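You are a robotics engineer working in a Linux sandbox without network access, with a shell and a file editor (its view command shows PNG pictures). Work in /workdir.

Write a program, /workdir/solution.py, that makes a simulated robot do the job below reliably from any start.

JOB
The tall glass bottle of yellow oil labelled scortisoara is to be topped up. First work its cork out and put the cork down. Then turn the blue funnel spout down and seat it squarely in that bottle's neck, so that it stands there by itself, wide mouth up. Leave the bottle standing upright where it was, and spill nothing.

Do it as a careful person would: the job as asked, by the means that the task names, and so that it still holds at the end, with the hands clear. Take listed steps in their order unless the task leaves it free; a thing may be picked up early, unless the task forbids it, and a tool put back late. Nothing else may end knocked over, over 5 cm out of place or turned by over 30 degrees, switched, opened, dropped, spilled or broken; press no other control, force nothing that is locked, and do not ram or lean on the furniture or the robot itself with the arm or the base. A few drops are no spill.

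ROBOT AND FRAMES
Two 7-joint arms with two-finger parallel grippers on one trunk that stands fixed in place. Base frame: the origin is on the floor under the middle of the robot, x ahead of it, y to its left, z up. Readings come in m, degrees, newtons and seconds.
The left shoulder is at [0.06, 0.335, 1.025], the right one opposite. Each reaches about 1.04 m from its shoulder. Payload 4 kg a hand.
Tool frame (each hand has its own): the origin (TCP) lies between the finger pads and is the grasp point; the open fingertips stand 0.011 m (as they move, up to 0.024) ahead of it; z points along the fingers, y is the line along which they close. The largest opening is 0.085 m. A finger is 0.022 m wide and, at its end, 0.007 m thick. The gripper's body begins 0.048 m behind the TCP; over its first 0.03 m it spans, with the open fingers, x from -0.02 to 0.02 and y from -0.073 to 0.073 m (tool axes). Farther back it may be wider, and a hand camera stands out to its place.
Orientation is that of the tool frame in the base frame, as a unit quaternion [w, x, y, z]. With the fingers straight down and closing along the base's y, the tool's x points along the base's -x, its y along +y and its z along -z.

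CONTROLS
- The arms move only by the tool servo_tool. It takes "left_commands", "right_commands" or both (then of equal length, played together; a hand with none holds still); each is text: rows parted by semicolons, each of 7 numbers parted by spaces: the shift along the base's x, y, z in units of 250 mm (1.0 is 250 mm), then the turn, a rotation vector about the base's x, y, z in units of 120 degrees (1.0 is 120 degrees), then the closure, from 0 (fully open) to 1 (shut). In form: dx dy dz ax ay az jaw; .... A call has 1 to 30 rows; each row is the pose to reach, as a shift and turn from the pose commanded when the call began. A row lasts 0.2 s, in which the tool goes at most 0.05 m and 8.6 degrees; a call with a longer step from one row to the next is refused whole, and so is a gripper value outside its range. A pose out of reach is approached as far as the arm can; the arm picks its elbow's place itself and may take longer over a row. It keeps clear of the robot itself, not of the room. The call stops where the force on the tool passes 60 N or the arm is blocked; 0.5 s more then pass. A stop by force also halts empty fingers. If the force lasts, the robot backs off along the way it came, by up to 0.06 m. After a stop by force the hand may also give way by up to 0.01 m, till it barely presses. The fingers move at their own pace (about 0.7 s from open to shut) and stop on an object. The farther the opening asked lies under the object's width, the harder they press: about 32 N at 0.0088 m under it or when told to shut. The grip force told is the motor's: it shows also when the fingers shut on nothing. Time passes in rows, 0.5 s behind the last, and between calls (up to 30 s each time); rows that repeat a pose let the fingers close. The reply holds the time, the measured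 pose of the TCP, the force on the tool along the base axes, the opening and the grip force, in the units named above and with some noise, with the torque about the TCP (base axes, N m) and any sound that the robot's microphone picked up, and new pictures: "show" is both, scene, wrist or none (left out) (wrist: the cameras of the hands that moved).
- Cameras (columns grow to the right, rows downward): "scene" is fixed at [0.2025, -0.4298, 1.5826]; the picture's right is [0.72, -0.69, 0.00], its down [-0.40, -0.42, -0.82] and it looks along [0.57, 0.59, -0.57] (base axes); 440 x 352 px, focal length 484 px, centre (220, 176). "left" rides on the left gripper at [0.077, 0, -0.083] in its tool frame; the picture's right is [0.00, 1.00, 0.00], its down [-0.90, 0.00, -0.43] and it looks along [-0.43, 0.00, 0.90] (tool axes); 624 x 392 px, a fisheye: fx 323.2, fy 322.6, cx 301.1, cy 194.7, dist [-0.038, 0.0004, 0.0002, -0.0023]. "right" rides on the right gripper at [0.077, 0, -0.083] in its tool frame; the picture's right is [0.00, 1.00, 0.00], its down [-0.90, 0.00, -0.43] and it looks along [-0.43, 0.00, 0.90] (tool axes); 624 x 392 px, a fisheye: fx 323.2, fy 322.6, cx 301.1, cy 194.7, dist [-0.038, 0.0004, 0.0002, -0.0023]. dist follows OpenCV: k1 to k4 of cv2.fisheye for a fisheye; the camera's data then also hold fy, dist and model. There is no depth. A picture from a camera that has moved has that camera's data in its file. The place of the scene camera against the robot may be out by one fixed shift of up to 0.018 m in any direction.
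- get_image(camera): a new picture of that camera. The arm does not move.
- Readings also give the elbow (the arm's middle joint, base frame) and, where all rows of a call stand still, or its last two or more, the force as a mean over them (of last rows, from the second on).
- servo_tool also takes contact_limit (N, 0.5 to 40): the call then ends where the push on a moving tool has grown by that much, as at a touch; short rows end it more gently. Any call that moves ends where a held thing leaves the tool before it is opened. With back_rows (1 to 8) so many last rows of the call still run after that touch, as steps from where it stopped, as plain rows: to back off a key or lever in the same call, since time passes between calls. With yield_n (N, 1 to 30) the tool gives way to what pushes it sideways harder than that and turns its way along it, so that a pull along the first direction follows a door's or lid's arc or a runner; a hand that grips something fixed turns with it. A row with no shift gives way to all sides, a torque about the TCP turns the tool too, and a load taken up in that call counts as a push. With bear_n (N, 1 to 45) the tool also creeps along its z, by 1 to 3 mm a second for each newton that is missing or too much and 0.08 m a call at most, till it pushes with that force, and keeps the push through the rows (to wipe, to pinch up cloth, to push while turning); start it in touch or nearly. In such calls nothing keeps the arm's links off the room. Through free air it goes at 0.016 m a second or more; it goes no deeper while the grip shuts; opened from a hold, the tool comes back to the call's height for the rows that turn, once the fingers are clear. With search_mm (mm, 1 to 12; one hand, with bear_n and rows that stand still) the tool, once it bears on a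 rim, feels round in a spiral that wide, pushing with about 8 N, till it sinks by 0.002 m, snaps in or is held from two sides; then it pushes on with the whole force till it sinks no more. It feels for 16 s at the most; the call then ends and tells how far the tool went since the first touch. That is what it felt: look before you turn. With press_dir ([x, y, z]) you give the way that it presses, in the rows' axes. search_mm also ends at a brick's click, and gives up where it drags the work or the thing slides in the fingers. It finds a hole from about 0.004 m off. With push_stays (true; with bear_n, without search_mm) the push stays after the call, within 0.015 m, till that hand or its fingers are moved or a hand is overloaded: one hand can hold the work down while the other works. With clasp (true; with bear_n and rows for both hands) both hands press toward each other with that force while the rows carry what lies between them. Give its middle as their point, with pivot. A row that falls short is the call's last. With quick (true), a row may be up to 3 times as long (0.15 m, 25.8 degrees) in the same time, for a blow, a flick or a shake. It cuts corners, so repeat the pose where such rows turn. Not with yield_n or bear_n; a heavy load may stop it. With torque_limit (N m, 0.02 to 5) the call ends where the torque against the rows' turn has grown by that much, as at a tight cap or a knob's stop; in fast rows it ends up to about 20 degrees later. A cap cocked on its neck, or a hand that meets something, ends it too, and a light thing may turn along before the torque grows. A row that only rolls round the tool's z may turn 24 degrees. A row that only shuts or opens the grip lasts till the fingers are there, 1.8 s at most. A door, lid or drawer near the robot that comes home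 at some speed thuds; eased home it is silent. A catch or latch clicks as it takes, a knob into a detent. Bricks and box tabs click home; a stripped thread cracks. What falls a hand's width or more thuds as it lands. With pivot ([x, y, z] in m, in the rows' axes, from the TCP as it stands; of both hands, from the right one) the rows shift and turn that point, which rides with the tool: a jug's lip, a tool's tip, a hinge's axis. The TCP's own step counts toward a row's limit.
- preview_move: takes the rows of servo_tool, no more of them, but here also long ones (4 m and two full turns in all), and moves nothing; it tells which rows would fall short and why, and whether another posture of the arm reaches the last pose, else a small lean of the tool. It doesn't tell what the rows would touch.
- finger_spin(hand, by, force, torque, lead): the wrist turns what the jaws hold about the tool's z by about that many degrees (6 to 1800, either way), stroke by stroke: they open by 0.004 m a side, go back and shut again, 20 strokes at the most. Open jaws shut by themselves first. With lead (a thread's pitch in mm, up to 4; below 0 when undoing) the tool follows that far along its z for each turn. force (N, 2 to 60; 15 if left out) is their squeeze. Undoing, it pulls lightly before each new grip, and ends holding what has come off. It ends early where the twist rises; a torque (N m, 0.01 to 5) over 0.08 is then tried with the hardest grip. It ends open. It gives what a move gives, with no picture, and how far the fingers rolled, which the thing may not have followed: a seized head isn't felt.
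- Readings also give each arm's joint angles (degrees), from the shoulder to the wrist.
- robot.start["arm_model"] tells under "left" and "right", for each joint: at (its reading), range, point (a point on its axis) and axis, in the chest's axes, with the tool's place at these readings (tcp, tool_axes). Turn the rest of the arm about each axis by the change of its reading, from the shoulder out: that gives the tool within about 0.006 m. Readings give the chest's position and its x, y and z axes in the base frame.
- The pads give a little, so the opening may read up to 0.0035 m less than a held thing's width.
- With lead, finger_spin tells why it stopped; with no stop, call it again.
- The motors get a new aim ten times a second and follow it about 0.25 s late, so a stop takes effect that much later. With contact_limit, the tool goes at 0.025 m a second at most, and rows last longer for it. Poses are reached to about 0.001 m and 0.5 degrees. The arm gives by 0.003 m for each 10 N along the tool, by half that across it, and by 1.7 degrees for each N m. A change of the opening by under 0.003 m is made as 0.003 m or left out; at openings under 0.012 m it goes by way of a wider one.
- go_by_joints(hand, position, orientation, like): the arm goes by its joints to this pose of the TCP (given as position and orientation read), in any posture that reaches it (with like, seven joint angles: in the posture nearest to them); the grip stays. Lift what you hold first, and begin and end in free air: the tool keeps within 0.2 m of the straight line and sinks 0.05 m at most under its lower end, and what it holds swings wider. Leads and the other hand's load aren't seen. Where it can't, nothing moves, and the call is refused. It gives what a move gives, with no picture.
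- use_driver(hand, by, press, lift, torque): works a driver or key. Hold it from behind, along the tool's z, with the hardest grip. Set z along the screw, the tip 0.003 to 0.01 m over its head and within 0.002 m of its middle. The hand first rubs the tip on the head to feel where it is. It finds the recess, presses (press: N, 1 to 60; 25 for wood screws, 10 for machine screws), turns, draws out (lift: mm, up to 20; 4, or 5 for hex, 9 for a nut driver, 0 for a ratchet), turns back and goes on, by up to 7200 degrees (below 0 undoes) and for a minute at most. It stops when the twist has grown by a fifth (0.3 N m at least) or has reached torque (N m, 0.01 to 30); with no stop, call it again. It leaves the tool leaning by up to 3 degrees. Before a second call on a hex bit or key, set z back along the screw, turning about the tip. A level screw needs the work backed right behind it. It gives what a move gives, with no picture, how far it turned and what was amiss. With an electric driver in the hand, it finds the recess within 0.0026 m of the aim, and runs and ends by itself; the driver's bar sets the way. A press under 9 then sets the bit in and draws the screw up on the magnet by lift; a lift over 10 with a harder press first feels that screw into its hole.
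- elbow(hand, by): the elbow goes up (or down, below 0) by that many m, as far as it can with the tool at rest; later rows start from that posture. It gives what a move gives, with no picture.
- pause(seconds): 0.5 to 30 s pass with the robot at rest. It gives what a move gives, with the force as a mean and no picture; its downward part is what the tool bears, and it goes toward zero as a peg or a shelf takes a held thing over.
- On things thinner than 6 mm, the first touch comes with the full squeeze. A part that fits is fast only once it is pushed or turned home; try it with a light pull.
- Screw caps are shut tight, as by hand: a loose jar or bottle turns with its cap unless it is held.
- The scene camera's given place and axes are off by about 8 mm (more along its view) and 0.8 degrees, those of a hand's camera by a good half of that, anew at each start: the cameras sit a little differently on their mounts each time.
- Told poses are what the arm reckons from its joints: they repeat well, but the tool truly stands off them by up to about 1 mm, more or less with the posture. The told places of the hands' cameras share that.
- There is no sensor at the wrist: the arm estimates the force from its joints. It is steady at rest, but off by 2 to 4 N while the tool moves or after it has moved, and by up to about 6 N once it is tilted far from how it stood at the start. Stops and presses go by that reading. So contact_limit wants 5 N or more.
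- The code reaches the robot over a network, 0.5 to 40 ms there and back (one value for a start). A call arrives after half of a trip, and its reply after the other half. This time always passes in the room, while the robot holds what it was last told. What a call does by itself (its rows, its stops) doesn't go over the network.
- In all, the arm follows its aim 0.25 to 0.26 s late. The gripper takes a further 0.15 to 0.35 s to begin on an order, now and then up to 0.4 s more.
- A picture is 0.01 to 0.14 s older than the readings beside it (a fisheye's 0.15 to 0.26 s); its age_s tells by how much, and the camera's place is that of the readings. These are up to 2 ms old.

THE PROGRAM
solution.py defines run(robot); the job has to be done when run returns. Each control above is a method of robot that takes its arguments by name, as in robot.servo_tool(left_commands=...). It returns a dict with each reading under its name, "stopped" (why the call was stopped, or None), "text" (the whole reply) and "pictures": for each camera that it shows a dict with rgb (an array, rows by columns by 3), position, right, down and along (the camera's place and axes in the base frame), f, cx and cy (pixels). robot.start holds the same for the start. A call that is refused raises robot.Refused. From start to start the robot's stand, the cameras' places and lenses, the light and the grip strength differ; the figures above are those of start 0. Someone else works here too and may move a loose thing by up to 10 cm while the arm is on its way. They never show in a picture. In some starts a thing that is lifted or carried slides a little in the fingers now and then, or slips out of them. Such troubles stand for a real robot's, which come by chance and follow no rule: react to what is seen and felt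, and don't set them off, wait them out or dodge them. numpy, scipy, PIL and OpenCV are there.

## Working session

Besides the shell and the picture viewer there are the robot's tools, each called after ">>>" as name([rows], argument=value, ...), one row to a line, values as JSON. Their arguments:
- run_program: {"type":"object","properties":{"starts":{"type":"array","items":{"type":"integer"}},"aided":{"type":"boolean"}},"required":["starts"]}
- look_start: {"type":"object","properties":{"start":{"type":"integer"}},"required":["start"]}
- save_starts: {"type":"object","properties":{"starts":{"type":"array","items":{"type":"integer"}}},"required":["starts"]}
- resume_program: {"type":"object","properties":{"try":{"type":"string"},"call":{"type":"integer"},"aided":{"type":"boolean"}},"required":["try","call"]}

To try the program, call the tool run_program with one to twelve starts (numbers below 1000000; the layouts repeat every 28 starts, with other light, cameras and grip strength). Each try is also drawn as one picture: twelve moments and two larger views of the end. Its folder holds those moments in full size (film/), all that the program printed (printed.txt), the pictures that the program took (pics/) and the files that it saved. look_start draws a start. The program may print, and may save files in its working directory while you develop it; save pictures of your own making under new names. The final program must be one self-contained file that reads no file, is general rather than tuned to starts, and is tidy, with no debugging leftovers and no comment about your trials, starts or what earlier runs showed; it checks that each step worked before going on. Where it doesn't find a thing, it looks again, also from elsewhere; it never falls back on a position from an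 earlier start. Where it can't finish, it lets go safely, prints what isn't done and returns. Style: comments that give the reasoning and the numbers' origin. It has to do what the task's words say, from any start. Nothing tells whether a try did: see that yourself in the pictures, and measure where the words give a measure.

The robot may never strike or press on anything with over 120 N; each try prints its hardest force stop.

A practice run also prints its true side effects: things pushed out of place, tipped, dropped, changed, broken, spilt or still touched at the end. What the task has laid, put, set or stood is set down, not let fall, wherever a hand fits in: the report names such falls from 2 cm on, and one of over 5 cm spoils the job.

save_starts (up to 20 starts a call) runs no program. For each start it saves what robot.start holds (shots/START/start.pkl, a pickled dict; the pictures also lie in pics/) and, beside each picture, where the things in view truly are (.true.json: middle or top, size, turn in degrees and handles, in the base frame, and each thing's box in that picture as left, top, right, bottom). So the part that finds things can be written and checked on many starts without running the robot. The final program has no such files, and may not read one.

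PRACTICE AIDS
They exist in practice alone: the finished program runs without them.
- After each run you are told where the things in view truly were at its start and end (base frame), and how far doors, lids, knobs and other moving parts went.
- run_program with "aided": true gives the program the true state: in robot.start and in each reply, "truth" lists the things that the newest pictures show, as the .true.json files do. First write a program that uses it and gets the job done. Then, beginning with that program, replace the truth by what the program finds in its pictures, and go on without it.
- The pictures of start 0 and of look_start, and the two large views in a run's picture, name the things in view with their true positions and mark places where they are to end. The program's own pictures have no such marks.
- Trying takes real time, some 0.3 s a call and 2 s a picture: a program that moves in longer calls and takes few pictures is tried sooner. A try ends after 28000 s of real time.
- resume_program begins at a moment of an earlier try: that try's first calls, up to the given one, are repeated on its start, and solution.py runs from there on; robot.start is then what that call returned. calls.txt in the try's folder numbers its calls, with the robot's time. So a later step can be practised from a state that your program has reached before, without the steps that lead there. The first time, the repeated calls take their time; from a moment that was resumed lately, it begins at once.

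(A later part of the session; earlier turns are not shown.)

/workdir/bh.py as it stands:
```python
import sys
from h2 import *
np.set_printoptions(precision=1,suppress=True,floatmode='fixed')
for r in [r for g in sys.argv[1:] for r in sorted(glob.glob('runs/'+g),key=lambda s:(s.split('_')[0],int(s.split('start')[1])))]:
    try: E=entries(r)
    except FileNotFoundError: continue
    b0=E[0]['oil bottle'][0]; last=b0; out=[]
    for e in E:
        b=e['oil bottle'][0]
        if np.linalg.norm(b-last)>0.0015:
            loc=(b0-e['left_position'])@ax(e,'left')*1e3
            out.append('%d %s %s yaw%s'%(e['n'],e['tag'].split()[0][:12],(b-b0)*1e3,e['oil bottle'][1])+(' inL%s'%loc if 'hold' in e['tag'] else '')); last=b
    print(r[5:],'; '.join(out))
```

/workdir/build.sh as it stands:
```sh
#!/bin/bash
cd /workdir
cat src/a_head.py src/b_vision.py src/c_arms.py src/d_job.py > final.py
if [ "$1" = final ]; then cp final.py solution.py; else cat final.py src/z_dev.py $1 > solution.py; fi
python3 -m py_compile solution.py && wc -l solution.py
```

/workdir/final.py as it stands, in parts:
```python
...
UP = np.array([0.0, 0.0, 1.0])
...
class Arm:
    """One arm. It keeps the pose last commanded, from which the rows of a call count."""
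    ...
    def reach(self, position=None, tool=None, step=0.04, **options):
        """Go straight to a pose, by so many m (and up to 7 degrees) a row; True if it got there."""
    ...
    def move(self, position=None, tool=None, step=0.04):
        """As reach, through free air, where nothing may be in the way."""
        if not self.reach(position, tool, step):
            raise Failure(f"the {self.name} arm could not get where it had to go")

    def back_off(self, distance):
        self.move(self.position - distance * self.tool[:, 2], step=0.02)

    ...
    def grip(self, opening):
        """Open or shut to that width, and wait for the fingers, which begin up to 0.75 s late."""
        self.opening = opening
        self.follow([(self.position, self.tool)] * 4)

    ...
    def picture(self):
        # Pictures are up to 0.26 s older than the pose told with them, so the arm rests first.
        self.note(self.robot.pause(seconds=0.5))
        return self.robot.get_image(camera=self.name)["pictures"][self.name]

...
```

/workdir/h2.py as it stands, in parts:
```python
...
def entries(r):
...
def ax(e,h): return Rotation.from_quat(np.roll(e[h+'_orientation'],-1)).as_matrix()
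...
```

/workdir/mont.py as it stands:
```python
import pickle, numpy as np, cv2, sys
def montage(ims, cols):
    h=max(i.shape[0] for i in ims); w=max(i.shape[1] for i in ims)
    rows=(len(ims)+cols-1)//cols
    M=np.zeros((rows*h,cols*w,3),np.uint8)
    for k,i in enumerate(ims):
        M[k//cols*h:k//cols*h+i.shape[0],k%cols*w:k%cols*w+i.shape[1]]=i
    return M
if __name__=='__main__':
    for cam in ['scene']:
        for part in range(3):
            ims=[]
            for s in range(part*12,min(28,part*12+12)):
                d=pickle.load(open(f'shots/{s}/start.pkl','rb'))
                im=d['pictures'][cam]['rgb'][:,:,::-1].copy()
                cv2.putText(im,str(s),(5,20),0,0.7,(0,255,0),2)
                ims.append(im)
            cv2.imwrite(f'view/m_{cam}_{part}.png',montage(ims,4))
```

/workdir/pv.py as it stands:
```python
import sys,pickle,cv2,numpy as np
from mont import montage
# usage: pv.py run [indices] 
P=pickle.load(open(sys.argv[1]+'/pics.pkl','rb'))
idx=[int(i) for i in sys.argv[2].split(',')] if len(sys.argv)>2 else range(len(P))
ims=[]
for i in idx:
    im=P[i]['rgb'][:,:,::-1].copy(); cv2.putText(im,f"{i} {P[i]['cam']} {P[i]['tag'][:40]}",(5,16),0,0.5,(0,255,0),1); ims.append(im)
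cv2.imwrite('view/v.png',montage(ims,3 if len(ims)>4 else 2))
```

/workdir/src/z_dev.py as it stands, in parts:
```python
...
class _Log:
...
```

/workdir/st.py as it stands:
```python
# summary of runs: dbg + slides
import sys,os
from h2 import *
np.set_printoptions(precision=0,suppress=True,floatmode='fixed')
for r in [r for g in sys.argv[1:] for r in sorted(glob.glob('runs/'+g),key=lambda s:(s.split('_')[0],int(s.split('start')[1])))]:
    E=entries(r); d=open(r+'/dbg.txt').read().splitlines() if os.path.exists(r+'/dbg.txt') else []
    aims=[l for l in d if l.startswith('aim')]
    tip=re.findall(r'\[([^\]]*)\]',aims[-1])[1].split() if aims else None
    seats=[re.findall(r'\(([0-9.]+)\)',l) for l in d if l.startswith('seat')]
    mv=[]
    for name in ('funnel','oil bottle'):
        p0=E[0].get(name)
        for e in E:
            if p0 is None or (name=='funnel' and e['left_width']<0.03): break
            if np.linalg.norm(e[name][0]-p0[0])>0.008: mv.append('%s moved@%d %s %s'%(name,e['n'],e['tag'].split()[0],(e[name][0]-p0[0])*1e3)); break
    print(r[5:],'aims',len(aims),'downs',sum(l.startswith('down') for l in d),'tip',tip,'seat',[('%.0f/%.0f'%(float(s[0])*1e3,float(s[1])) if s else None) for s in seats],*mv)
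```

>>> run_program(starts=[54,55,56,57,58,59,60,61,62,63,64,65], aided=true)

```text
start 54: the program ran to its end; ended at 145 s after 103 calls; force stops 0; side effects: none; picture: runs/018_start54/film.png
truly, at the start (base frame, m): oil bottle middle [0.889, 0.012, 0.855], turned -52.0 degrees; funnel middle [0.88, 0.19, 0.812], turned -90.0 degrees
truly, at the end (base frame, m): oil bottle middle [0.89, 0.012, 0.855], turned -50.0 degrees; funnel middle [0.895, 0.02, 0.976], turned 55.0 degrees; cork middle [0.883, -0.126, 0.964], turned -16.0 degrees; cork middle [0.884, -0.203, 0.963], turned -1.0 degrees; cork middle [0.889, -0.281, 0.965], turned -36.0 degrees; cork middle [0.97, -0.166, 0.968], turned -15.0 degrees; oil bottle middle [0.883, -0.126, 0.856], turned -16.0 degrees; cork middle [0.95, -0.286, 0.966], turned -35.0 degrees; oil bottle middle [0.884, -0.203, 0.855], turned -1.0 degrees; cork middle [0.783, -0.035, 0.764], turned -51.0 degrees; oil bottle middle [0.889, -0.281, 0.856], turned -36.0 degrees; oil bottle middle [0.97, -0.166, 0.858], turned -15.0 degrees; oil bottle middle [0.95, -0.286, 0.857], turned -35.0 degrees; pliers handle middle [1.071, -0.277, 0.762], turned to -0.0 degrees (shut 0.0, open 7.0); note spike middle [1.009, -0.398, 0.865], turned -28.0 degrees; pliers middle [1.11, -0.275, 0.761], turned 60.0 degrees
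truly, parts that move: tare button slides from 0 (shut) to 1 (open) mm: -0 at the start, -0 to -0 on the way, -0 at the end; pliers handle turns from 0 (shut) to 7 (open) degrees: -0 at the start, -0 to -0 on the way, -0 at the end; scale power button slides from 0 (shut) to 1 (open) mm: -0 at the start, -0 to -0 on the way, -0 at the end

start 55: the program ran to its end; ended at 127 s after 92 calls; force stops 0; side effects: none; picture: runs/018_start55/film.png
truly, at the start (base frame, m): oil bottle middle [0.889, 0.012, 0.855], turned -52.0 degrees; funnel middle [0.88, 0.19, 0.812], turned -90.0 degrees
truly, at the end (base frame, m): oil bottle middle [0.889, 0.011, 0.855], turned -52.0 degrees; funnel middle [0.895, 0.018, 0.976], turned 53.0 degrees; cork middle [0.883, -0.126, 0.964], turned -16.0 degrees; cork middle [0.884, -0.203, 0.963], turned -1.0 degrees; cork middle [0.889, -0.281, 0.965], turned -36.0 degrees; cork middle [0.97, -0.166, 0.968], turned -15.0 degrees; cork middle [0.95, -0.286, 0.966], turned -35.0 degrees; oil bottle middle [0.883, -0.126, 0.856], turned -16.0 degrees; oil bottle middle [0.884, -0.203, 0.855], turned -1.0 degrees; cork middle [0.785, -0.04, 0.764], turned -53.0 degrees; oil bottle middle [0.889, -0.281, 0.856], turned -36.0 degrees; oil bottle middle [0.97, -0.166, 0.858], turned -15.0 degrees; oil bottle middle [0.95, -0.286, 0.857], turned -35.0 degrees; tare button middle [0.829, -0.419, 0.769], slid to -0.0 (shut 0.0, open 0.001); scale power button middle [0.926, -0.406, 0.769], slid to -0.0 (shut 0.0, open 0.001); pliers handle middle [1.071, -0.277, 0.762], turned to -0.0 degrees (shut 0.0, open 7.0)
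truly, parts that move: tare button slides from 0 (shut) to 1 (open) mm: -0 at the start, -0 to -0 on the way, -0 at the end; pliers handle turns from 0 (shut) to 7 (open) degrees: -0 at the start, -0 to -0 on the way, -0 at the end; scale power button slides from 0 (shut) to 1 (open) mm: -0 at the start, -0 to -0 on the way, -0 at the end

start 56: the program ran to its end; ended at 128 s after 87 calls; force stops 0; side effects: none; picture: runs/018_start56/film.png
truly, at the start (base frame, m): oil bottle middle [0.889, -0.088, 0.855], turned -52.0 degrees; funnel middle [0.88, 0.09, 0.812], turned -90.0 degrees
truly, at the end (base frame, m): oil bottle middle [0.889, -0.089, 0.855], turned -53.0 degrees; funnel middle [0.895, -0.081, 0.976], turned 52.0 degrees; cork middle [0.883, -0.226, 0.964], turned -16.0 degrees; cork middle [0.884, -0.303, 0.963], turned -1.0 degrees; cork middle [0.889, -0.381, 0.965], turned -36.0 degrees; cork middle [0.97, -0.266, 0.968], turned -15.0 degrees; cork middle [0.95, -0.386, 0.966], turned -35.0 degrees; oil bottle middle [0.883, -0.226, 0.856], turned -16.0 degrees; oil bottle middle [0.884, -0.303, 0.855], turned -1.0 degrees; cork middle [0.786, -0.138, 0.764], turned -53.0 degrees; oil bottle middle [0.889, -0.381, 0.856], turned -36.0 degrees; oil bottle middle [0.97, -0.266, 0.858], turned -15.0 degrees; oil bottle middle [0.95, -0.386, 0.857], turned -35.0 degrees; pliers handle middle [1.071, -0.377, 0.762], turned to -0.0 degrees (shut 0.0, open 7.0); pliers middle [1.11, -0.375, 0.761], turned 60.0 degrees
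truly, parts that move: pliers handle turns from 0 (shut) to 7 (open) degrees: -0 at the start, -0 to -0 on the way, -0 at the end; tare button slides from 0 (shut) to 1 (open) mm: -0 at the start, -0 to -0 on the way, -0 at the end; scale power button slides from 0 (shut) to 1 (open) mm: -0 at the start, -0 to -0 on the way, -0 at the end

start 57: the program ran to its end; ended at 128 s after 87 calls; force stops 0; side effects: none; picture: runs/018_start57/film.png
truly, at the start (base frame, m): oil bottle middle [0.889, -0.038, 0.855], turned -52.0 degrees; funnel middle [0.88, 0.14, 0.812], turned -90.0 degrees
truly, at the end (base frame, m): oil bottle middle [0.889, -0.039, 0.855], turned -48.0 degrees; funnel middle [0.894, -0.03, 0.976], turned 57.0 degrees; cork middle [0.883, -0.176, 0.964], turned -16.0 degrees; cork middle [0.884, -0.253, 0.963], turned -1.0 degrees; cork middle [0.889, -0.331, 0.965], turned -36.0 degrees; cork middle [0.97, -0.216, 0.968], turned -15.0 degrees; cork middle [0.95, -0.336, 0.966], turned -35.0 degrees; oil bottle middle [0.883, -0.176, 0.856], turned -16.0 degrees; oil bottle middle [0.884, -0.253, 0.855], turned -1.0 degrees; cork middle [0.783, -0.089, 0.764], turned -49.0 degrees; oil bottle middle [0.889, -0.331, 0.856], turned -36.0 degrees; oil bottle middle [0.97, -0.216, 0.858], turned -15.0 degrees; oil bottle middle [0.95, -0.336, 0.857], turned -35.0 degrees; pliers handle middle [1.071, -0.327, 0.762], turned to -0.0 degrees (shut 0.0, open 7.0); note spike middle [1.009, -0.448, 0.865], turned -28.0 degrees; pliers middle [1.11, -0.325, 0.761], turned 60.0 degrees
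truly, parts that move: pliers handle turns from 0 (shut) to 7 (open) degrees: -0 at the start, -0 to -0 on the way, -0 at the end; tare button slides from 0 (shut) to 1 (open) mm: -0 at the start, -0 to -0 on the way, -0 at the end; scale power button slides from 0 (shut) to 1 (open) mm: -0 at the start, -0 to -0 on the way, -0 at the end

start 58: the program ran to its end; ended at 142 s after 98 calls; force stops 0; side effects: none; picture: runs/018_start58/film.png
truly, at the start (base frame, m): oil bottle middle [0.889, 0.012, 0.855], turned -52.0 degrees; funnel middle [0.88, 0.19, 0.812], turned -90.0 degrees
truly, at the end (base frame, m): oil bottle middle [0.889, 0.011, 0.855], turned -52.0 degrees; funnel middle [0.895, 0.019, 0.976], turned 54.0 degrees; cork middle [0.883, -0.126, 0.964], turned -16.0 degrees; cork middle [0.884, -0.203, 0.963], turned -1.0 degrees; cork middle [0.889, -0.281, 0.965], turned -36.0 degrees; cork middle [0.97, -0.166, 0.968], turned -15.0 degrees; cork middle [0.95, -0.286, 0.966], turned -35.0 degrees; oil bottle middle [0.883, -0.126, 0.856], turned -16.0 degrees; oil bottle middle [0.884, -0.203, 0.855], turned -1.0 degrees; cork middle [0.784, -0.039, 0.764], turned -52.0 degrees; oil bottle middle [0.889, -0.281, 0.856], turned -36.0 degrees; oil bottle middle [0.97, -0.166, 0.858], turned -15.0 degrees; oil bottle middle [0.95, -0.286, 0.857], turned -35.0 degrees; pliers handle middle [1.071, -0.277, 0.762], turned to -0.0 degrees (shut 0.0, open 7.0); pliers middle [1.11, -0.275, 0.761], turned 60.0 degrees
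truly, parts that move: tare button slides from 0 (shut) to 1 (open) mm: -0 at the start, -0 to -0 on the way, -0 at the end; pliers handle turns from 0 (shut) to 7 (open) degrees: -0 at the start, -0 to -0 on the way, -0 at the end; scale power button slides from 0 (shut) to 1 (open) mm: -0 at the start, -0 to -0 on the way, -0 at the end

start 59: the program ran to its end; ended at 136 s after 92 calls; force stops 0; side effects: none; picture: runs/018_start59/film.png
truly, at the start (base frame, m): oil bottle middle [0.889, -0.088, 0.855], turned -52.0 degrees; funnel middle [0.88, 0.09, 0.812], turned -90.0 degrees
truly, at the end (base frame, m): oil bottle middle [0.889, -0.09, 0.855], turned -52.0 degrees; funnel middle [0.896, -0.082, 0.976], turned 53.0 degrees; cork middle [0.883, -0.226, 0.964], turned -16.0 degrees; cork middle [0.884, -0.303, 0.963], turned -1.0 degrees; cork middle [0.889, -0.381, 0.965], turned -36.0 degrees; cork middle [0.97, -0.266, 0.968], turned -15.0 degrees; cork middle [0.95, -0.386, 0.966], turned -35.0 degrees; oil bottle middle [0.883, -0.226, 0.856], turned -16.0 degrees; oil bottle middle [0.884, -0.303, 0.855], turned -1.0 degrees; cork middle [0.784, -0.14, 0.764], turned -53.0 degrees; oil bottle middle [0.889, -0.381, 0.856], turned -36.0 degrees; oil bottle middle [0.97, -0.266, 0.858], turned -15.0 degrees; oil bottle middle [0.95, -0.386, 0.857], turned -35.0 degrees; tare button middle [0.829, -0.519, 0.769], slid to -0.0 (shut 0.0, open 0.001); scale power button middle [0.926, -0.506, 0.769], slid to -0.0 (shut 0.0, open 0.001); pliers handle middle [1.071, -0.377, 0.762], turned to -0.0 degrees (shut 0.0, open 7.0)
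truly, parts that move: pliers handle turns from 0 (shut) to 7 (open) degrees: -0 at the start, -0 to -0 on the way, -0 at the end; tare button slides from 0 (shut) to 1 (open) mm: -0 at the start, -0 to -0 on the way, -0 at the end; scale power button slides from 0 (shut) to 1 (open) mm: -0 at the start, -0 to -0 on the way, -0 at the end

start 60: the program ran to its end; ended at 129 s after 92 calls; force stops 0; side effects: none; picture: runs/018_start60/film.png
truly, at the start (base frame, m): oil bottle middle [0.889, -0.038, 0.855], turned -52.0 degrees; funnel middle [0.88, 0.14, 0.812], turned -90.0 degrees
truly, at the end (base frame, m): oil bottle middle [0.89, -0.038, 0.855], turned -51.0 degrees; funnel middle [0.896, -0.03, 0.976], turned 54.0 degrees; cork middle [0.883, -0.176, 0.964], turned -16.0 degrees; cork middle [0.884, -0.253, 0.963], turned -1.0 degrees; cork middle [0.889, -0.331, 0.965], turned -36.0 degrees; cork middle [0.97, -0.216, 0.968], turned -15.0 degrees; oil bottle middle [0.883, -0.176, 0.856], turned -16.0 degrees; cork middle [0.95, -0.336, 0.966], turned -35.0 degrees; oil bottle middle [0.884, -0.253, 0.855], turned -1.0 degrees; cork middle [0.785, -0.085, 0.764], turned -51.0 degrees; oil bottle middle [0.889, -0.331, 0.856], turned -36.0 degrees; oil bottle middle [0.97, -0.216, 0.858], turned -15.0 degrees; oil bottle middle [0.95, -0.336, 0.857], turned -35.0 degrees; pliers handle middle [1.071, -0.327, 0.762], turned to -0.0 degrees (shut 0.0, open 7.0); pliers middle [1.11, -0.325, 0.761], turned 60.0 degrees
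truly, parts that move: pliers handle turns from 0 (shut) to 7 (open) degrees: -0 at the start, -0 to -0 on the way, -0 at the end; tare button slides from 0 (shut) to 1 (open) mm: -0 at the start, -0 to -0 on the way, -0 at the end; scale power button slides from 0 (shut) to 1 (open) mm: -0 at the start, -0 to -0 on the way, -0 at the end

start 61: the program ran to its end; ended at 130 s after 92 calls; force stops 0; side effects: none; picture: runs/018_start61/film.png
truly, at the start (base frame, m): oil bottle middle [0.889, 0.012, 0.855], turned -52.0 degrees; funnel middle [0.88, 0.19, 0.812], turned -90.0 degrees
truly, at the end (base frame, m): oil bottle middle [0.89, 0.012, 0.855], turned -51.0 degrees; funnel middle [0.895, 0.02, 0.976], turned 54.0 degrees; cork middle [0.883, -0.126, 0.964], turned -16.0 degrees; cork middle [0.884, -0.203, 0.963], turned -1.0 degrees; cork middle [0.889, -0.281, 0.965], turned -36.0 degrees; cork middle [0.97, -0.166, 0.968], turned -15.0 degrees; oil bottle middle [0.883, -0.126, 0.856], turned -16.0 degrees; cork middle [0.95, -0.286, 0.966], turned -35.0 degrees; oil bottle middle [0.884, -0.203, 0.855], turned -1.0 degrees; cork middle [0.781, -0.036, 0.764], turned -86.0 degrees; oil bottle middle [0.889, -0.281, 0.856], turned -36.0 degrees; oil bottle middle [0.97, -0.166, 0.858], turned -15.0 degrees; oil bottle middle [0.95, -0.286, 0.857], turned -35.0 degrees; pliers handle middle [1.071, -0.277, 0.762], turned to -0.0 degrees (shut 0.0, open 7.0); pliers middle [1.11, -0.275, 0.761], turned 60.0 degrees
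truly, parts that move: tare button slides from 0 (shut) to 1 (open) mm: -0 at the start, -0 to -0 on the way, -0 at the end; pliers handle turns from 0 (shut) to 7 (open) degrees: -0 at the start, -0 to -0 on the way, -0 at the end; scale power button slides from 0 (shut) to 1 (open) mm: -0 at the start, -0 to -0 on the way, -0 at the end

start 62: the program ran to its end; ended at 150 s after 103 calls; force stops 0; side effects: none; picture: runs/018_start62/film.png
truly, at the start (base frame, m): oil bottle middle [0.889, -0.088, 0.855], turned -52.0 degrees; funnel middle [0.88, 0.09, 0.812], turned -90.0 degrees
truly, at the end (base frame, m): oil bottle middle [0.889, -0.089, 0.855], turned -50.0 degrees; funnel middle [0.894, -0.081, 0.976], turned 56.0 degrees; cork middle [0.883, -0.226, 0.964], turned -16.0 degrees; cork middle [0.884, -0.303, 0.963], turned -1.0 degrees; cork middle [0.889, -0.381, 0.965], turned -36.0 degrees; cork middle [0.97, -0.266, 0.968], turned -15.0 degrees; oil bottle middle [0.883, -0.226, 0.856], turned -16.0 degrees; cork middle [0.95, -0.386, 0.966], turned -35.0 degrees; oil bottle middle [0.884, -0.303, 0.855], turned -1.0 degrees; cork middle [0.781, -0.139, 0.764], turned -58.0 degrees; oil bottle middle [0.889, -0.381, 0.856], turned -36.0 degrees; oil bottle middle [0.97, -0.266, 0.858], turned -15.0 degrees; oil bottle middle [0.95, -0.386, 0.857], turned -35.0 degrees; pliers handle middle [1.071, -0.377, 0.762], turned to -0.0 degrees (shut 0.0, open 7.0); note spike middle [1.009, -0.498, 0.865], turned -28.0 degrees; pliers middle [1.11, -0.375, 0.761], turned 60.0 degrees
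truly, parts that move: pliers handle turns from 0 (shut) to 7 (open) degrees: -0 at the start, -0 to -0 on the way, -0 at the end; tare button slides from 0 (shut) to 1 (open) mm: -0 at the start, -0 to -0 on the way, -0 at the end; scale power button slides from 0 (shut) to 1 (open) mm: -0 at the start, -0 to -0 on the way, -0 at the end

start 63: the program ran to its end; ended at 138 s after 102 calls; force stops 0; side effects: none; picture: runs/018_start63/film.png
truly, at the start (base frame, m): oil bottle middle [0.889, -0.038, 0.855], turned -52.0 degrees; funnel middle [0.88, 0.14, 0.812], turned -90.0 degrees
truly, at the end (base frame, m): oil bottle middle [0.889, -0.039, 0.855], turned -49.0 degrees; funnel middle [0.894, -0.03, 0.976], turned 56.0 degrees; cork middle [0.883, -0.176, 0.964], turned -16.0 degrees; cork middle [0.884, -0.253, 0.963], turned -1.0 degrees; cork middle [0.889, -0.331, 0.965], turned -36.0 degrees; cork middle [0.97, -0.216, 0.968], turned -15.0 degrees; cork middle [0.95, -0.336, 0.966], turned -35.0 degrees; oil bottle middle [0.883, -0.176, 0.856], turned -16.0 degrees; oil bottle middle [0.884, -0.253, 0.855], turned -1.0 degrees; cork middle [0.785, -0.088, 0.764], turned -51.0 degrees; oil bottle middle [0.889, -0.331, 0.856], turned -36.0 degrees; oil bottle middle [0.97, -0.216, 0.858], turned -15.0 degrees; oil bottle middle [0.95, -0.336, 0.857], turned -35.0 degrees; pliers handle middle [1.071, -0.327, 0.762], turned to -0.0 degrees (shut 0.0, open 7.0); pliers middle [1.11, -0.325, 0.761], turned 60.0 degrees
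truly, parts that move: pliers handle turns from 0 (shut) to 7 (open) degrees: -0 at the start, -0 to -0 on the way, -0 at the end; tare button slides from 0 (shut) to 1 (open) mm: -0 at the start, -0 to -0 on the way, -0 at the end; scale power button slides from 0 (shut) to 1 (open) mm: -0 at the start, -0 to -0 on the way, -0 at the end

start 64: the program ran to its end; ended at 130 s after 87 calls; force stops 0; side effects: none; picture: runs/018_start64/film.png
truly, at the start (base frame, m): oil bottle middle [0.889, 0.012, 0.855], turned -52.0 degrees; funnel middle [0.88, 0.19, 0.812], turned -90.0 degrees
truly, at the end (base frame, m): oil bottle middle [0.889, 0.011, 0.855], turned -52.0 degrees; funnel middle [0.895, 0.019, 0.976], turned 53.0 degrees; cork middle [0.883, -0.126, 0.964], turned -16.0 degrees; cork middle [0.884, -0.203, 0.963], turned -1.0 degrees; cork middle [0.889, -0.281, 0.965], turned -36.0 degrees; cork middle [0.97, -0.166, 0.968], turned -15.0 degrees; cork middle [0.95, -0.286, 0.966], turned -35.0 degrees; oil bottle middle [0.883, -0.126, 0.856], turned -16.0 degrees; oil bottle middle [0.884, -0.203, 0.855], turned -1.0 degrees; cork middle [0.784, -0.039, 0.764], turned -54.0 degrees; oil bottle middle [0.889, -0.281, 0.856], turned -36.0 degrees; oil bottle middle [0.97, -0.166, 0.858], turned -15.0 degrees; oil bottle middle [0.95, -0.286, 0.857], turned -35.0 degrees; pliers handle middle [1.071, -0.277, 0.762], turned to -0.0 degrees (shut 0.0, open 7.0); pliers middle [1.11, -0.275, 0.761], turned 60.0 degrees
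truly, parts that move: tare button slides from 0 (shut) to 1 (open) mm: -0 at the start, -0 to -0 on the way, -0 at the end; pliers handle turns from 0 (shut) to 7 (open) degrees: -0 at the start, -0 to -0 on the way, -0 at the end; scale power button slides from 0 (shut) to 1 (open) mm: -0 at the start, -0 to -0 on the way, -0 at the end

start 65: the program ran to its end; ended at 128 s after 92 calls; force stops 0; side effects: none; picture: runs/018_start65/film.png
truly, at the start (base frame, m): oil bottle middle [0.889, -0.038, 0.855], turned -52.0 degrees; funnel middle [0.88, 0.14, 0.812], turned -90.0 degrees
truly, at the end (base frame, m): oil bottle middle [0.89, -0.038, 0.855], turned -51.0 degrees; funnel middle [0.895, -0.03, 0.976], turned 54.0 degrees; cork middle [0.883, -0.176, 0.964], turned -16.0 degrees; cork middle [0.884, -0.253, 0.963], turned -1.0 degrees; cork middle [0.889, -0.331, 0.965], turned -36.0 degrees; cork middle [0.97, -0.216, 0.968], turned -15.0 degrees; oil bottle middle [0.883, -0.176, 0.856], turned -16.0 degrees; cork middle [0.95, -0.336, 0.966], turned -35.0 degrees; oil bottle middle [0.884, -0.253, 0.855], turned -1.0 degrees; cork middle [0.784, -0.089, 0.764], turned -52.0 degrees; oil bottle middle [0.889, -0.331, 0.856], turned -36.0 degrees; oil bottle middle [0.97, -0.216, 0.858], turned -15.0 degrees; oil bottle middle [0.95, -0.336, 0.857], turned -35.0 degrees; scale power button middle [0.926, -0.456, 0.769], slid to -0.0 (shut 0.0, open 0.001); pliers handle middle [1.071, -0.327, 0.762], turned to -0.0 degrees (shut 0.0, open 7.0); note spike middle [1.009, -0.448, 0.865], turned -28.0 degrees
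truly, parts that move: pliers handle turns from 0 (shut) to 7 (open) degrees: -0 at the start, -0 to -0 on the way, -0 at the end; tare button slides from 0 (shut) to 1 (open) mm: -0 at the start, -0 to -0 on the way, -0 at the end; scale power button slides from 0 (shut) to 1 (open) mm: -0 at the start, -0 to -0 on the way, -0 at the end
```

```bash
cd /workdir; python3 st.py '018_*'; python3 h2.py '018_*' | cut -c1-330; python3 st.py '016_*' '015_*' | grep moved; grep -h -o "sound[^|]*" runs/01[5-8]*/log.txt | sort | uniq -c
```

```text
018_start54 aims 2 downs 1 tip ['35.5', '-1.', '5.2'] seat ['38/2', '46/2']
018_start55 aims 2 downs 1 tip ['40.5', '-0.8', '2.'] seat ['48/0']
018_start56 aims 1 downs 1 tip ['40.7', '-0.7', '4.5'] seat ['48/1']
018_start57 aims 1 downs 1 tip ['38.2', '0.5', '4.4'] seat ['46/2']
018_start58 aims 1 downs 1 tip ['41.', '-2.9', '4.8'] seat ['40/1', '47/0']
018_start59 aims 2 downs 1 tip ['40.7', '2.3', '3.2'] seat ['46/1']
018_start60 aims 2 downs 1 tip ['38.9', '0.', '5.'] seat ['46/1']
018_start61 aims 2 downs 1 tip ['37.4', '-2.4', '1.'] seat ['47/1']
018_start62 aims 2 downs 1 tip ['36.8', '0.2', '5.6'] seat ['37/0', '45/2']
018_start63 aims 4 downs 1 tip ['41.', '-2.3', '2.2'] seat ['49/1']
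018_start64 aims 1 downs 1 tip ['39.5', '-0.7', '5.2'] seat ['47/1']
018_start65 aims 2 downs 1 tip ['39.6', '2.8', '5.5'] seat ['46/2']
018_start54 32 pull_cork c[-14.   0.  12.]/0 w21.8 f22; 58 take_funnel<pl f[-25.   9.  11.]/0 w18.0 f23
018_start55 32 pull_cork c[-14.   1.  14.]/0 w21.6 f36; 58 take_funnel<pl f[-24.   9.   9.]/0 w18.5 f36
018_start56 32 pull_cork c[-13.  -2.  14.]/0 w21.6 f36; 58 take_funnel<pl f[-25.   9.   8.]/0 w17.9 f37; 68 aim_funnel<ins f[-26.   9.   6.]/180 w17.7 f36
018_start57 32 pull_cork c[-14.  -0.  12.]/0 w21.6 f31; 58 take_funnel<pl f[-24.   9.   9.]/0 w18.5 f30; 68 aim_funnel<ins f[-24.   9.   6.]/180 w17.9 f31
018_start58 32 pull_cork c[-14.  -0.  13.]/0 w21.6 f20; 58 take_funnel<pl f[-24.   9.   9.]/0 w18.5 f21
018_start59 32 pull_cork c[-14.   1.  13.]/0 w21.8 f45; 58 take_funnel<pl f[-25.   8.   7.]/0 w18.2 f45; 61 roll_hand<turn f[-24.  11.   7.]/89 w18.2 f45
018_start60 32 pull_cork c[-14.   1.  12.]/0 w21.5 f34; 58 take_funnel<pl f[-24.   9.  11.]/0 w18.5 f34
018_start61 32 pull_cork c[-15.   1.  12.]/0 w21.6 f41; 58 take_funnel<pl f[-25.   9.  10.]/0 w18.0 f40; 70 aim_funnel<ins f[-25.  10.   7.]/180 w17.6 f41
018_start62 32 pull_cork c[-15.  -1.  12.]/0 w21.6 f31; 58 take_funnel<pl f[-24.   9.  11.]/0 w18.4 f31
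018_start63 32 pull_cork c[-15.   1.  14.]/0 w21.5 f26; 58 take_funnel<pl f[-24.   9.   7.]/0 w18.1 f27
018_start64 32 pull_cork c[-14.   1.  13.]/0 w21.8 f25; 58 take_funnel<pl f[-24.   9.   9.]/0 w18.0 f25
018_start65 32 pull_cork c[-14.   0.  13.]/0 w21.6 f31; 58 take_funnel<pl f[-24.   7.  10.]/0 w18.5 f31; 61 roll_hand<turn f[-27.   9.  10.]/90 w18.5 f31; 62 roll_hand<turn f[-24.  12.  10.]/180 w18.5 f31
016_start37 aims 0 downs 0 tip None seat [] oil bottle moved@85 seat_funnel [2. 8. 3.]
```

```bash
cd /workdir; cat > lb.py <<'E'
from h2 import *
np.set_printoptions(precision=1,suppress=True,floatmode='fixed')
r='runs/'+sys.argv[1]; a,b=int(sys.argv[2]),int(sys.argv[3])
for e in entries(r)[a:b]:
    print(e['n'],e['tag'][:40],'t',e['t'],'L',e['left_position']*1e3,'w%.1f'%(e['left_width']*1e3),'g',e['left_grip_force'],'F',e['left_force'],'b',e['oil bottle'][0]*1e3,e['oil bottle'][2],'f',e['funnel'][0]*1e3,e['funnel'][2])
E
python3 lb.py 016_start37 76 89; python3 lb.py 013_start15 82 93; python3 bh.py '016_*' '017_*' '018_*' | grep seat | cut -c1-300
```

```text
76 aim_funnel<insert_spout get_image left t 111.7 L [ 886.3  -39.6 1014.2] w18.1 g 21.9 F [-0.7 -4.5 -1.6] b [890.0 -38.0 855.0] 0 f [ 897.0  -31.0 1037.0] 180
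77 aim_funnel<insert_spout pause t 112.8 L [ 886.3  -39.7 1014.2] w18.1 g 21.9 F [-0.7 -4.5 -1.6] b [890.0 -38.0 855.0] 0 f [ 897.0  -31.0 1037.0] 180
78 aim_funnel<insert_spout get_image right t 112.8 L [ 886.3  -39.7 1014.2] w18.1 g 21.9 F [-0.7 -4.5 -1.6] b [890.0 -38.0 855.0] 0 f [ 897.0  -31.0 1037.0] 180
79 aim_funnel<insert_spout servo_tool left t 114.4 L [ 886.3  -39.6 1014.2] w18.1 g 21.3 F [-0.7 -4.5 -1.6] b [890.0 -38.0 855.0] 0 f [ 897.0  -31.0 1037.0] 180
80 insert_spout servo_tool left t 117.1 L [885.8 -39.7 974.1] w18.1 g 22.0 F [ 0.7 -3.9  0.0] b [890.0 -38.0 855.0] 0 f [897.0 -31.0 997.0] 180
81 seat_funnel servo_tool left t 118.5 L [886.3 -39.3 974.1] w20.0 g 1.7 F [ 1.2 -3.1  1.3] b [890.0 -38.0 856.0] 0 f [896.0 -30.0 992.0] 178
82 seat_funnel servo_tool left t 120.2 L [885.3 -41.4 974.1] w26.6 g 0.1 F [ 1.0 -4.8  1.8] b [890.0 -38.0 856.0] 0 f [895.0 -31.0 988.0] 176
83 seat_funnel servo_tool left t 121.9 L [885.8 -41.4 974.3] w33.7 g 0.1 F [ 0.8 -5.6  1.9] b [891.0 -36.0 856.0] 1 f [896.0 -28.0 988.0] 177
84 seat_funnel servo_tool left t 123.6 L [885.4 -41.1 974.6] w43.3 g 0.1 F [ 1.1 -5.5  2.0] b [891.0 -34.0 857.0] 2 f [896.0 -23.0 988.0] 178
85 seat_funnel servo_tool left t 125.3 L [885.8 -41.1 974.6] w59.9 g 0.1 F [ 1.3 -5.8  1.2] b [891.0 -30.0 858.0] 5 f [897.0 -14.0 988.0] 180
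86 seat_funnel servo_tool left t 127.1 L [792.3  -4.5 973.4] w60.3 g 0.1 F [ 2.0 -4.8 -1.9] b [890.0 -38.0 856.0] 0 f [895.0 -29.0 976.0] 178
87 seat_funnel pause t 128.1 L [792.7  -4.2 973.3] w60.3 g 0.1 F [ 2.0 -4.5 -2.3] b [890.0 -38.0 856.0] 0 f [896.0 -30.0 976.0] 178
88 seat_funnel get_image right t 128.1 L [792.7  -4.2 973.3] w60.3 g 0.1 F [ 2.0 -4.5 -2.3] b [890.0 -38.0 855.0] 0 f [896.0 -30.0 976.0] 178
82 aim_funnel<seat_funnel pause t 112.4 L [ 885.9  -37.3 1007.7] w17.9 g 29.7 F [-1.3 -2.2 -1.2] b [891.0 -39.0 855.0] 0 f [ 897.0  -33.0 1035.0] 179
83 aim_funnel<seat_funnel get_image right t 112.4 L [ 885.9  -37.3 1007.7] w17.9 g 29.7 F [-1.3 -2.2 -1.2] b [891.0 -39.0 855.0] 0 f [ 897.0  -33.0 1035.0] 179
84 seat_funnel servo_tool left t 114.9 L [886.2 -37.2 974.0] w17.9 g 30.0 F [-1.0 -2.0  3.1] b [891.0 -39.0 855.0] 0 f [ 897.0  -33.0 1001.0] 179
85 seat_funnel servo_tool left t 116.8 L [886.0 -37.7 974.0] w20.7 g 1.3 F [-2.1 -1.3  3.6] b [891.0 -39.0 855.0] 0 f [896.0 -32.0 991.0] 178
86 seat_funnel servo_tool left t 118.5 L [885.7 -38.1 973.9] w26.9 g 0.1 F [-1.5 -1.3  4.0] b [891.0 -39.0 855.0] 0 f [896.0 -33.0 987.0] 177
87 seat_funnel servo_tool left t 120.2 L [885.9 -38.3 974.1] w33.6 g 0.1 F [-1.5 -1.6  3.7] b [892.0 -37.0 856.0] 1 f [897.0 -29.0 988.0] 177
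88 seat_funnel servo_tool left t 121.9 L [885.5 -38.6 974.3] w42.3 g 0.1 F [-1.1 -1.7  3.5] b [892.0 -36.0 856.0] 2 f [898.0 -25.0 988.0] 178
89 seat_funnel servo_tool left t 123.8 L [885.8 -38.5 974.4] w60.5 g 0.1 F [-1.4 -1.3  3.5] b [892.0 -31.0 857.0] 4 f [899.0 -16.0 988.0] 179
90 seat_funnel servo_tool left t 126.1 L [795.3   4.4 974.0] w60.5 g 0.0 F [-1.4 -0.1 -2.2] b [891.0 -38.0 856.0] 0 f [896.0 -30.0 976.0] 177
91 seat_funnel pause t 127.1 L [795.3   4.4 973.9] w60.5 g 0.0 F [-1.3 -0.1 -2.2] b [891.0 -39.0 855.0] 0 f [896.0 -31.0 976.0] 177
92 seat_funnel get_image left t 127.1 L [795.3   4.4 973.9] w60.5 g 0.0 F [-1.3 -0.1 -2.2] b [891.0 -39.0 855.0] 0 f [896.0 -31.0 976.0] 177
016_start37 83 seat_funnel [2.0 2.0 1.0] yaw-52.0; 84 seat_funnel [2.0 4.0 2.0] yaw-52.0; 85 seat_funnel [2.0 8.0 3.0] yaw-52.0; 86 seat_funnel [1.0 0.0 1.0] yaw-52.0
```

```bash
cd /workdir; cat > rl.py <<'E'
from h2 import *
np.set_printoptions(precision=0,suppress=True,floatmode='fixed')
for r in [r for g in sys.argv[1:] for r in sorted(glob.glob('runs/'+g),key=lambda s:(s.split('_')[0],int(s.split('start')[1])))]:
    E=entries(r); k=[i for i,e in enumerate(E) if e['tag'].startswith('seat_funnel')]
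    if not k: continue
    e=E[k[0]-1]; A=ax(e,'left'); b0=e['oil bottle'][0]
    out=['w%.1f z%d'%(e['left_width']*1e3,e['funnel'][0][2]*1e3+.5)]
    for e in E[k[0]:k[0]+6]:
        out.append('w%.0f z%d/%d b%+.0f'%(e['left_width']*1e3,e['funnel'][0][2]*1e3+.5,180-e['funnel'][2],(e['oil bottle'][0]-b0)@A[:,1]*1e3))
    print(r[5:],' | '.join(out))
E
python3 rl.py '016_*' '018_*'
```

```text
016_start22 w18.0 z999 | w22 z992/3 b+0 | w27 z989/3 b+0 | w34 z984/3 b+0 | w44 z978/2 b+0 | w60 z976/2 b+0 | w60 z976/2 b+0
016_start32 w18.5 z998 | w21 z993/1 b+0 | w28 z989/1 b+0 | w34 z985/1 b+0 | w44 z978/2 b+0 | w61 z976/2 b+0 | w61 z976/2 b+0
016_start33 w18.1 z1001 | w18 z998/1 b+0 | w27 z991/2 b+0 | w34 z987/3 b+0 | w44 z980/3 b+0 | w60 z976/2 b+0 | w60 z976/2 b+0
016_start34 w16.7 z1007 | w21 z993/4 b+0 | w27 z989/4 b+0 | w34 z984/3 b+0 | w43 z977/2 b+0 | w60 z976/3 b+0 | w60 z976/3 b+0
016_start35 w18.4 z999 | w20 z994/1 b+0 | w28 z989/0 b+0 | w34 z984/1 b+0 | w44 z978/2 b+0 | w61 z976/2 b+0 | w60 z976/2 b+0
016_start36 w18.5 z998 | w20 z994/1 b+0 | w28 z989/2 b+0 | w35 z985/3 b+0 | w43 z982/2 b+0 | w61 z982/2 b+0 | w61 z982/2 b+0
016_start37 w18.1 z997 | w20 z992/2 b+0 | w27 z988/4 b+0 | w34 z988/3 b+2 | w43 z988/2 b+4 | w60 z988/0 b+8 | w60 z976/2 b+0
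016_start38 w17.6 z1002 | w21 z993/2 b+0 | w27 z989/1 b+0 | w34 z984/1 b+0 | w43 z978/2 b+0 | w60 z976/2 b+0 | w60 z976/2 b+0
016_start39 w17.5 z1005 | w21 z995/1 b+0 | w27 z990/1 b+0 | w34 z986/1 b+0 | w43 z979/3 b+0 | w60 z976/3 b+0 | w60 z976/3 b+0
016_start40 w17.0 z1003 | w22 z993/1 b+0 | w27 z989/1 b+0 | w34 z984/1 b+0 | w43 z978/2 b+0 | w60 z976/2 b+0 | w60 z976/2 b+0
016_start41 w18.0 z999 | w21 z992/3 b+0 | w27 z988/3 b+0 | w34 z983/3 b+0 | w44 z978/2 b+0 | w61 z975/3 b+0 | w61 z975/3 b+0
016_start42 w18.4 z998 | w21 z993/1 b+0 | w27 z989/1 b+0 | w35 z984/1 b+0 | w43 z982/1 b+0 | w60 z982/1 b+0 | w60 z982/1 b+0
018_start54 w18.0 z1000 | w21 z993/1 b+0 | w27 z989/1 b+0 | w34 z985/1 b+0 | w43 z983/1 b+0 | w60 z983/1 b+0 | w60 z983/1 b+0
018_start55 w18.5 z998 | w20 z994/1 b+0 | w27 z989/1 b+0 | w34 z984/2 b+0 | w44 z978/2 b+0 | w60 z976/2 b+0 | w60 z976/2 b+0
018_start56 w17.7 z999 | w21 z993/1 b+0 | w27 z989/2 b+0 | w34 z984/2 b+0 | w44 z978/2 b+0 | w60 z976/1 b+0 | w60 z976/1 b+0
018_start57 w17.9 z998 | w21 z992/1 b+0 | w27 z988/1 b+0 | w34 z983/1 b+0 | w43 z977/2 b+0 | w60 z976/2 b+0 | w60 z976/2 b+0
018_start58 w18.5 z997 | w20 z994/1 b+0 | w27 z989/1 b+0 | w34 z984/2 b+0 | w43 z983/2 b+0 | w60 z983/2 b+0 | w60 z983/2 b+0
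018_start59 w18.2 z998 | w19 z994/2 b-0 | w27 z988/2 b-0 | w35 z984/1 b-0 | w44 z978/1 b-0 | w60 z976/1 b-0 | w60 z976/1 b-0
018_start60 w18.5 z999 | w21 z993/1 b+0 | w27 z989/1 b+0 | w34 z984/2 b+0 | w43 z977/2 b+0 | w60 z976/2 b+0 | w60 z976/2 b+0
018_start61 w17.6 z999 | w21 z993/0 b+0 | w27 z989/1 b+0 | w34 z985/2 b+0 | w43 z978/2 b+0 | w60 z976/2 b+0 | w60 z976/2 b+0
018_start62 w18.4 z1000 | w21 z994/1 b+0 | w27 z990/1 b+0 | w34 z985/1 b+0 | w43 z984/2 b+0 | w60 z984/2 b+0 | w60 z984/2 b+0
018_start63 w18.1 z998 | w19 z994/2 b+0 | w27 z988/1 b+0 | w34 z983/1 b+0 | w43 z978/1 b+0 | w60 z976/2 b+0 | w60 z976/2 b+0
018_start64 w18.0 z998 | w19 z994/1 b+0 | w27 z989/1 b+0 | w34 z984/1 b+0 | w43 z977/1 b+0 | w60 z976/1 b+0 | w60 z976/1 b+0
018_start65 w18.5 z997 | w19 z994/1 b+0 | w27 z988/1 b+0 | w34 z984/1 b+0 | w44 z978/2 b+0 | w60 z976/2 b+0 | w60 z976/2 b+0
```

```bash
cd /workdir; cat x1.py | head -30; cat > x2.py <<'E'
def run(robot):
    log=_Log(robot); L=Arm(log,'left'); R=Arm(log,'right')
    L.opening=0.06
    for k in range(9):
        L.move(L.position-0.005*L.tool[:,2])
        if k in (0,3): L.picture(); R.picture()
    R.picture()
    _pk.dump(log.pics,open('pics.pkl','wb'))
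E
./build.sh x2.py; sed -n 84,90p runs/016_start37/calls.txt | cut -c1-150
```

```text
def run(robot):
    log=_Log(robot); job=Job(log); left=job.left
    job.right.opening=OPEN; left.opening=0.06
    def show(t): print(t, round(left.width,4), log.last['left_grip_force'], log.truth['funnel']['centre'], log.truth['funnel']['yaw'], log.truth['funnel']['tilt'], log.truth['oil bottle']['centre'], log.truth['oil bottle']['yaw'])
    job.right.look(); show('start')
    p0,t0=left.position,left.tool; axis=p0+0.005*t0[:,2]
    for op in (0.043,0.034,0.030,0.027):
        left.grip(op); show(op)
    T=turn(UP,-10); left.move(axis+T@(p0-axis),T@t0); show('twist')
    for op in (0.034,0.043,0.06):
        left.grip(op); show(op)
1015 solution.py
84 123.6 s servo_tool
85 125.3 s servo_tool
86 127.1 s servo_tool
87 128.1 s pause
88 128.1 s get_image
```

>>> resume_program(try="016_start37", call=85, aided=true)

```text
start 37: the program ran to its end; ended at 137 s after 19 calls; force stops 0; side effects: none; picture: runs/019_start37/film.png
truly, at the start (base frame, m): oil bottle middle [0.889, -0.038, 0.855], turned -52.0 degrees; funnel middle [0.88, 0.14, 0.812], turned -90.0 degrees
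truly, at the end (base frame, m): oil bottle middle [0.89, -0.038, 0.855], turned -52.0 degrees; funnel middle [0.897, -0.03, 0.976], turned 53.0 degrees; cork middle [0.883, -0.176, 0.964], turned -16.0 degrees; cork middle [0.884, -0.253, 0.963], turned -1.0 degrees; cork middle [0.97, -0.216, 0.968], turned -15.0 degrees; oil bottle middle [0.883, -0.176, 0.856], turned -16.0 degrees; cork middle [0.784, -0.088, 0.764], turned -53.0 degrees; cork middle [0.889, -0.331, 0.965], turned -36.0 degrees; oil bottle middle [0.884, -0.253, 0.855], turned -1.0 degrees; cork middle [0.95, -0.336, 0.966], turned -35.0 degrees; oil bottle middle [0.97, -0.216, 0.858], turned -15.0 degrees; oil bottle middle [0.889, -0.331, 0.856], turned -36.0 degrees; oil bottle middle [0.95, -0.336, 0.857], turned -35.0 degrees; tall paper cup middle [1.098, 0.252, 0.801], turned -22.0 degrees; tare button middle [0.829, -0.469, 0.769], slid to -0.0 (shut 0.0, open 0.001); pliers handle middle [1.071, -0.327, 0.762], turned to -0.0 degrees (shut 0.0, open 7.0)
truly, parts that move: tare button slides from 0 (shut) to 1 (open) mm: -0 at the start, -0 to -0 on the way, -0 at the end; pliers handle turns from 0 (shut) to 7 (open) degrees: -0 at the start, -0 to -0 on the way, -0 at the end; scale power button slides from 0 (shut) to 1 (open) mm: -0 at the start, -0 to -0 on the way, -0 at the end
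```

```bash
cd /workdir; python3 lb.py 019_start37 0 30 | grep servo | cut -c1-200; python3 pv.py runs/019_start37 0,1,2,3 2>&1 | tail -1; python3 - <<'E'
import pickle
P=pickle.load(open('/workdir/runs/019_start37/pics.pkl','rb')); print([p['tag'] for p in P])
E
```

```text
1 servo_tool left t 126.1 L [880.9 -39.6 974.8] w59.9 g 0.1 F [ 1.4 -5.3  0.8] b [888.0 -29.0 858.0] 5 f [892.0 -12.0 988.0] 178
6 servo_tool left t 128.9 L [876.1 -38.1 974.9] w60.3 g 0.1 F [ 1.4 -3.2  0.8] b [886.0 -28.0 858.0] 6 f [886.0 -11.0 988.0] 177
7 servo_tool left t 129.6 L [872.0 -35.3 974.6] w60.3 g 0.0 F [ 1.5 -4.3  1.0] b [884.0 -27.0 858.0] 7 f [882.0  -8.0 987.0] 176
8 servo_tool left t 130.4 L [867.2 -33.0 974.3] w60.3 g 0.0 F [ 1.7 -3.3  1.3] b [881.0 -26.0 858.0] 8 f [876.0  -6.0 987.0] 174
13 servo_tool left t 133.2 L [862.6 -31.4 974.1] w60.3 g 0.5 F [ 2.7 -2.8  0.5] b [879.0 -25.0 858.0] 9 f [871.0  -4.0 987.0] 173
14 servo_tool left t 133.9 L [857.9 -29.2 974.0] w60.3 g 0.3 F [ 1.2 -4.1 -0.7] b [877.0 -24.0 858.0] 10 f [866.0  -2.0 987.0] 172
15 servo_tool left t 134.7 L [853.3 -27.6 973.4] w60.3 g 0.1 F [-0.3 -2.5 -2.7] b [894.0 -46.0 857.0] 5 f [903.0 -46.0 984.0] 176
16 servo_tool left t 135.4 L [848.2 -26.5 973.6] w60.3 g 0.0 F [ 2.0 -3.4 -1.6] b [888.0 -35.0 856.0] 2 f [892.0 -24.0 976.0] 180
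17 servo_tool left t 136.1 L [843.8 -24.7 973.7] w60.3 g 0.0 F [ 2.6 -3.4 -1.5] b [892.0 -40.0 856.0] 1 f [900.0 -34.0 976.0] 177
['#3  get_image left', '#5  get_image right', '#10  get_image left', '#12  get_image right', '#19  get_image right']
```

View /workdir/view/v.png

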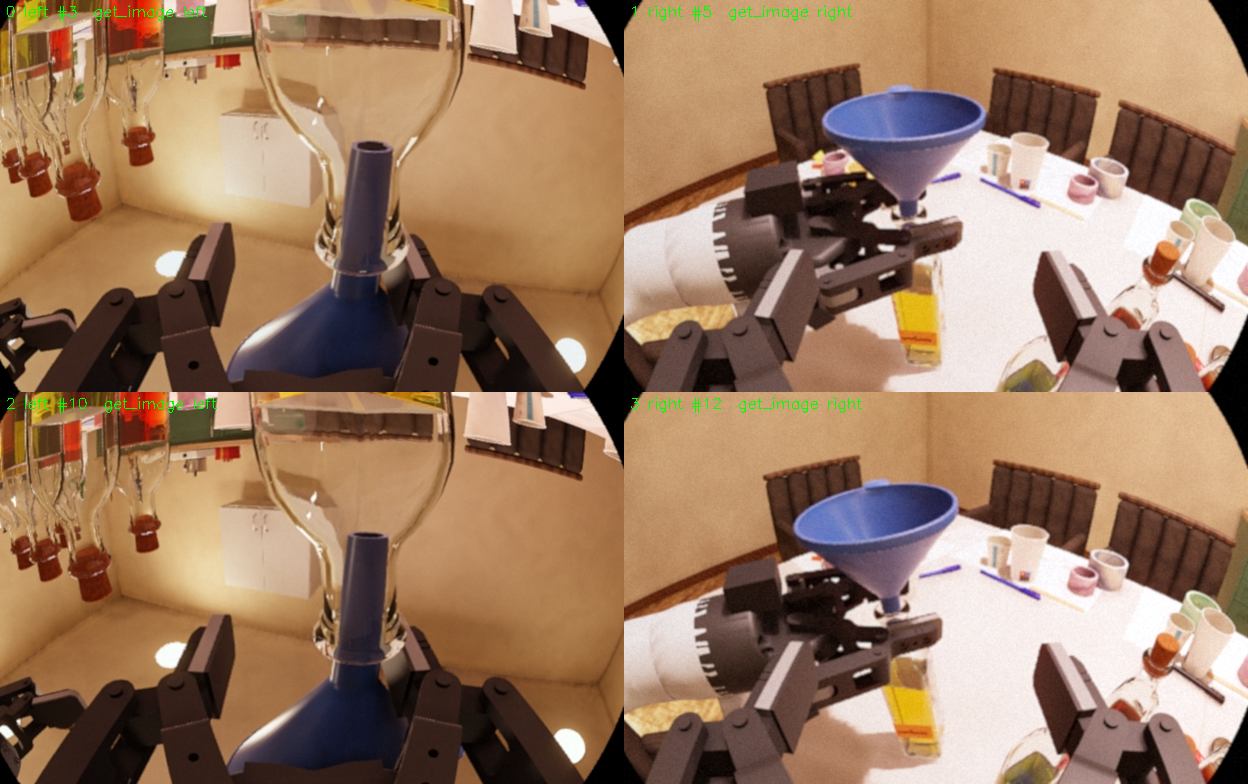

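```bash
cd /workdir; cat > x2.py <<'E'
def run(robot):
    log=_Log(robot); L=Arm(log,'left'); R=Arm(log,'right')
    L.opening=0.034
    L.grip(0.038)
    for k in range(6):
        L.reach(L.position-0.004*UP,step=0.004,contact_limit=6)
    L.picture()
    L.grip(0.046); L.grip(0.06)
    for k in range(3): L.back_off(0.01)
    _pk.dump(log.pics,open('pics.pkl','wb'))
E
./build.sh x2.py
```

```text
1017 solution.py
```

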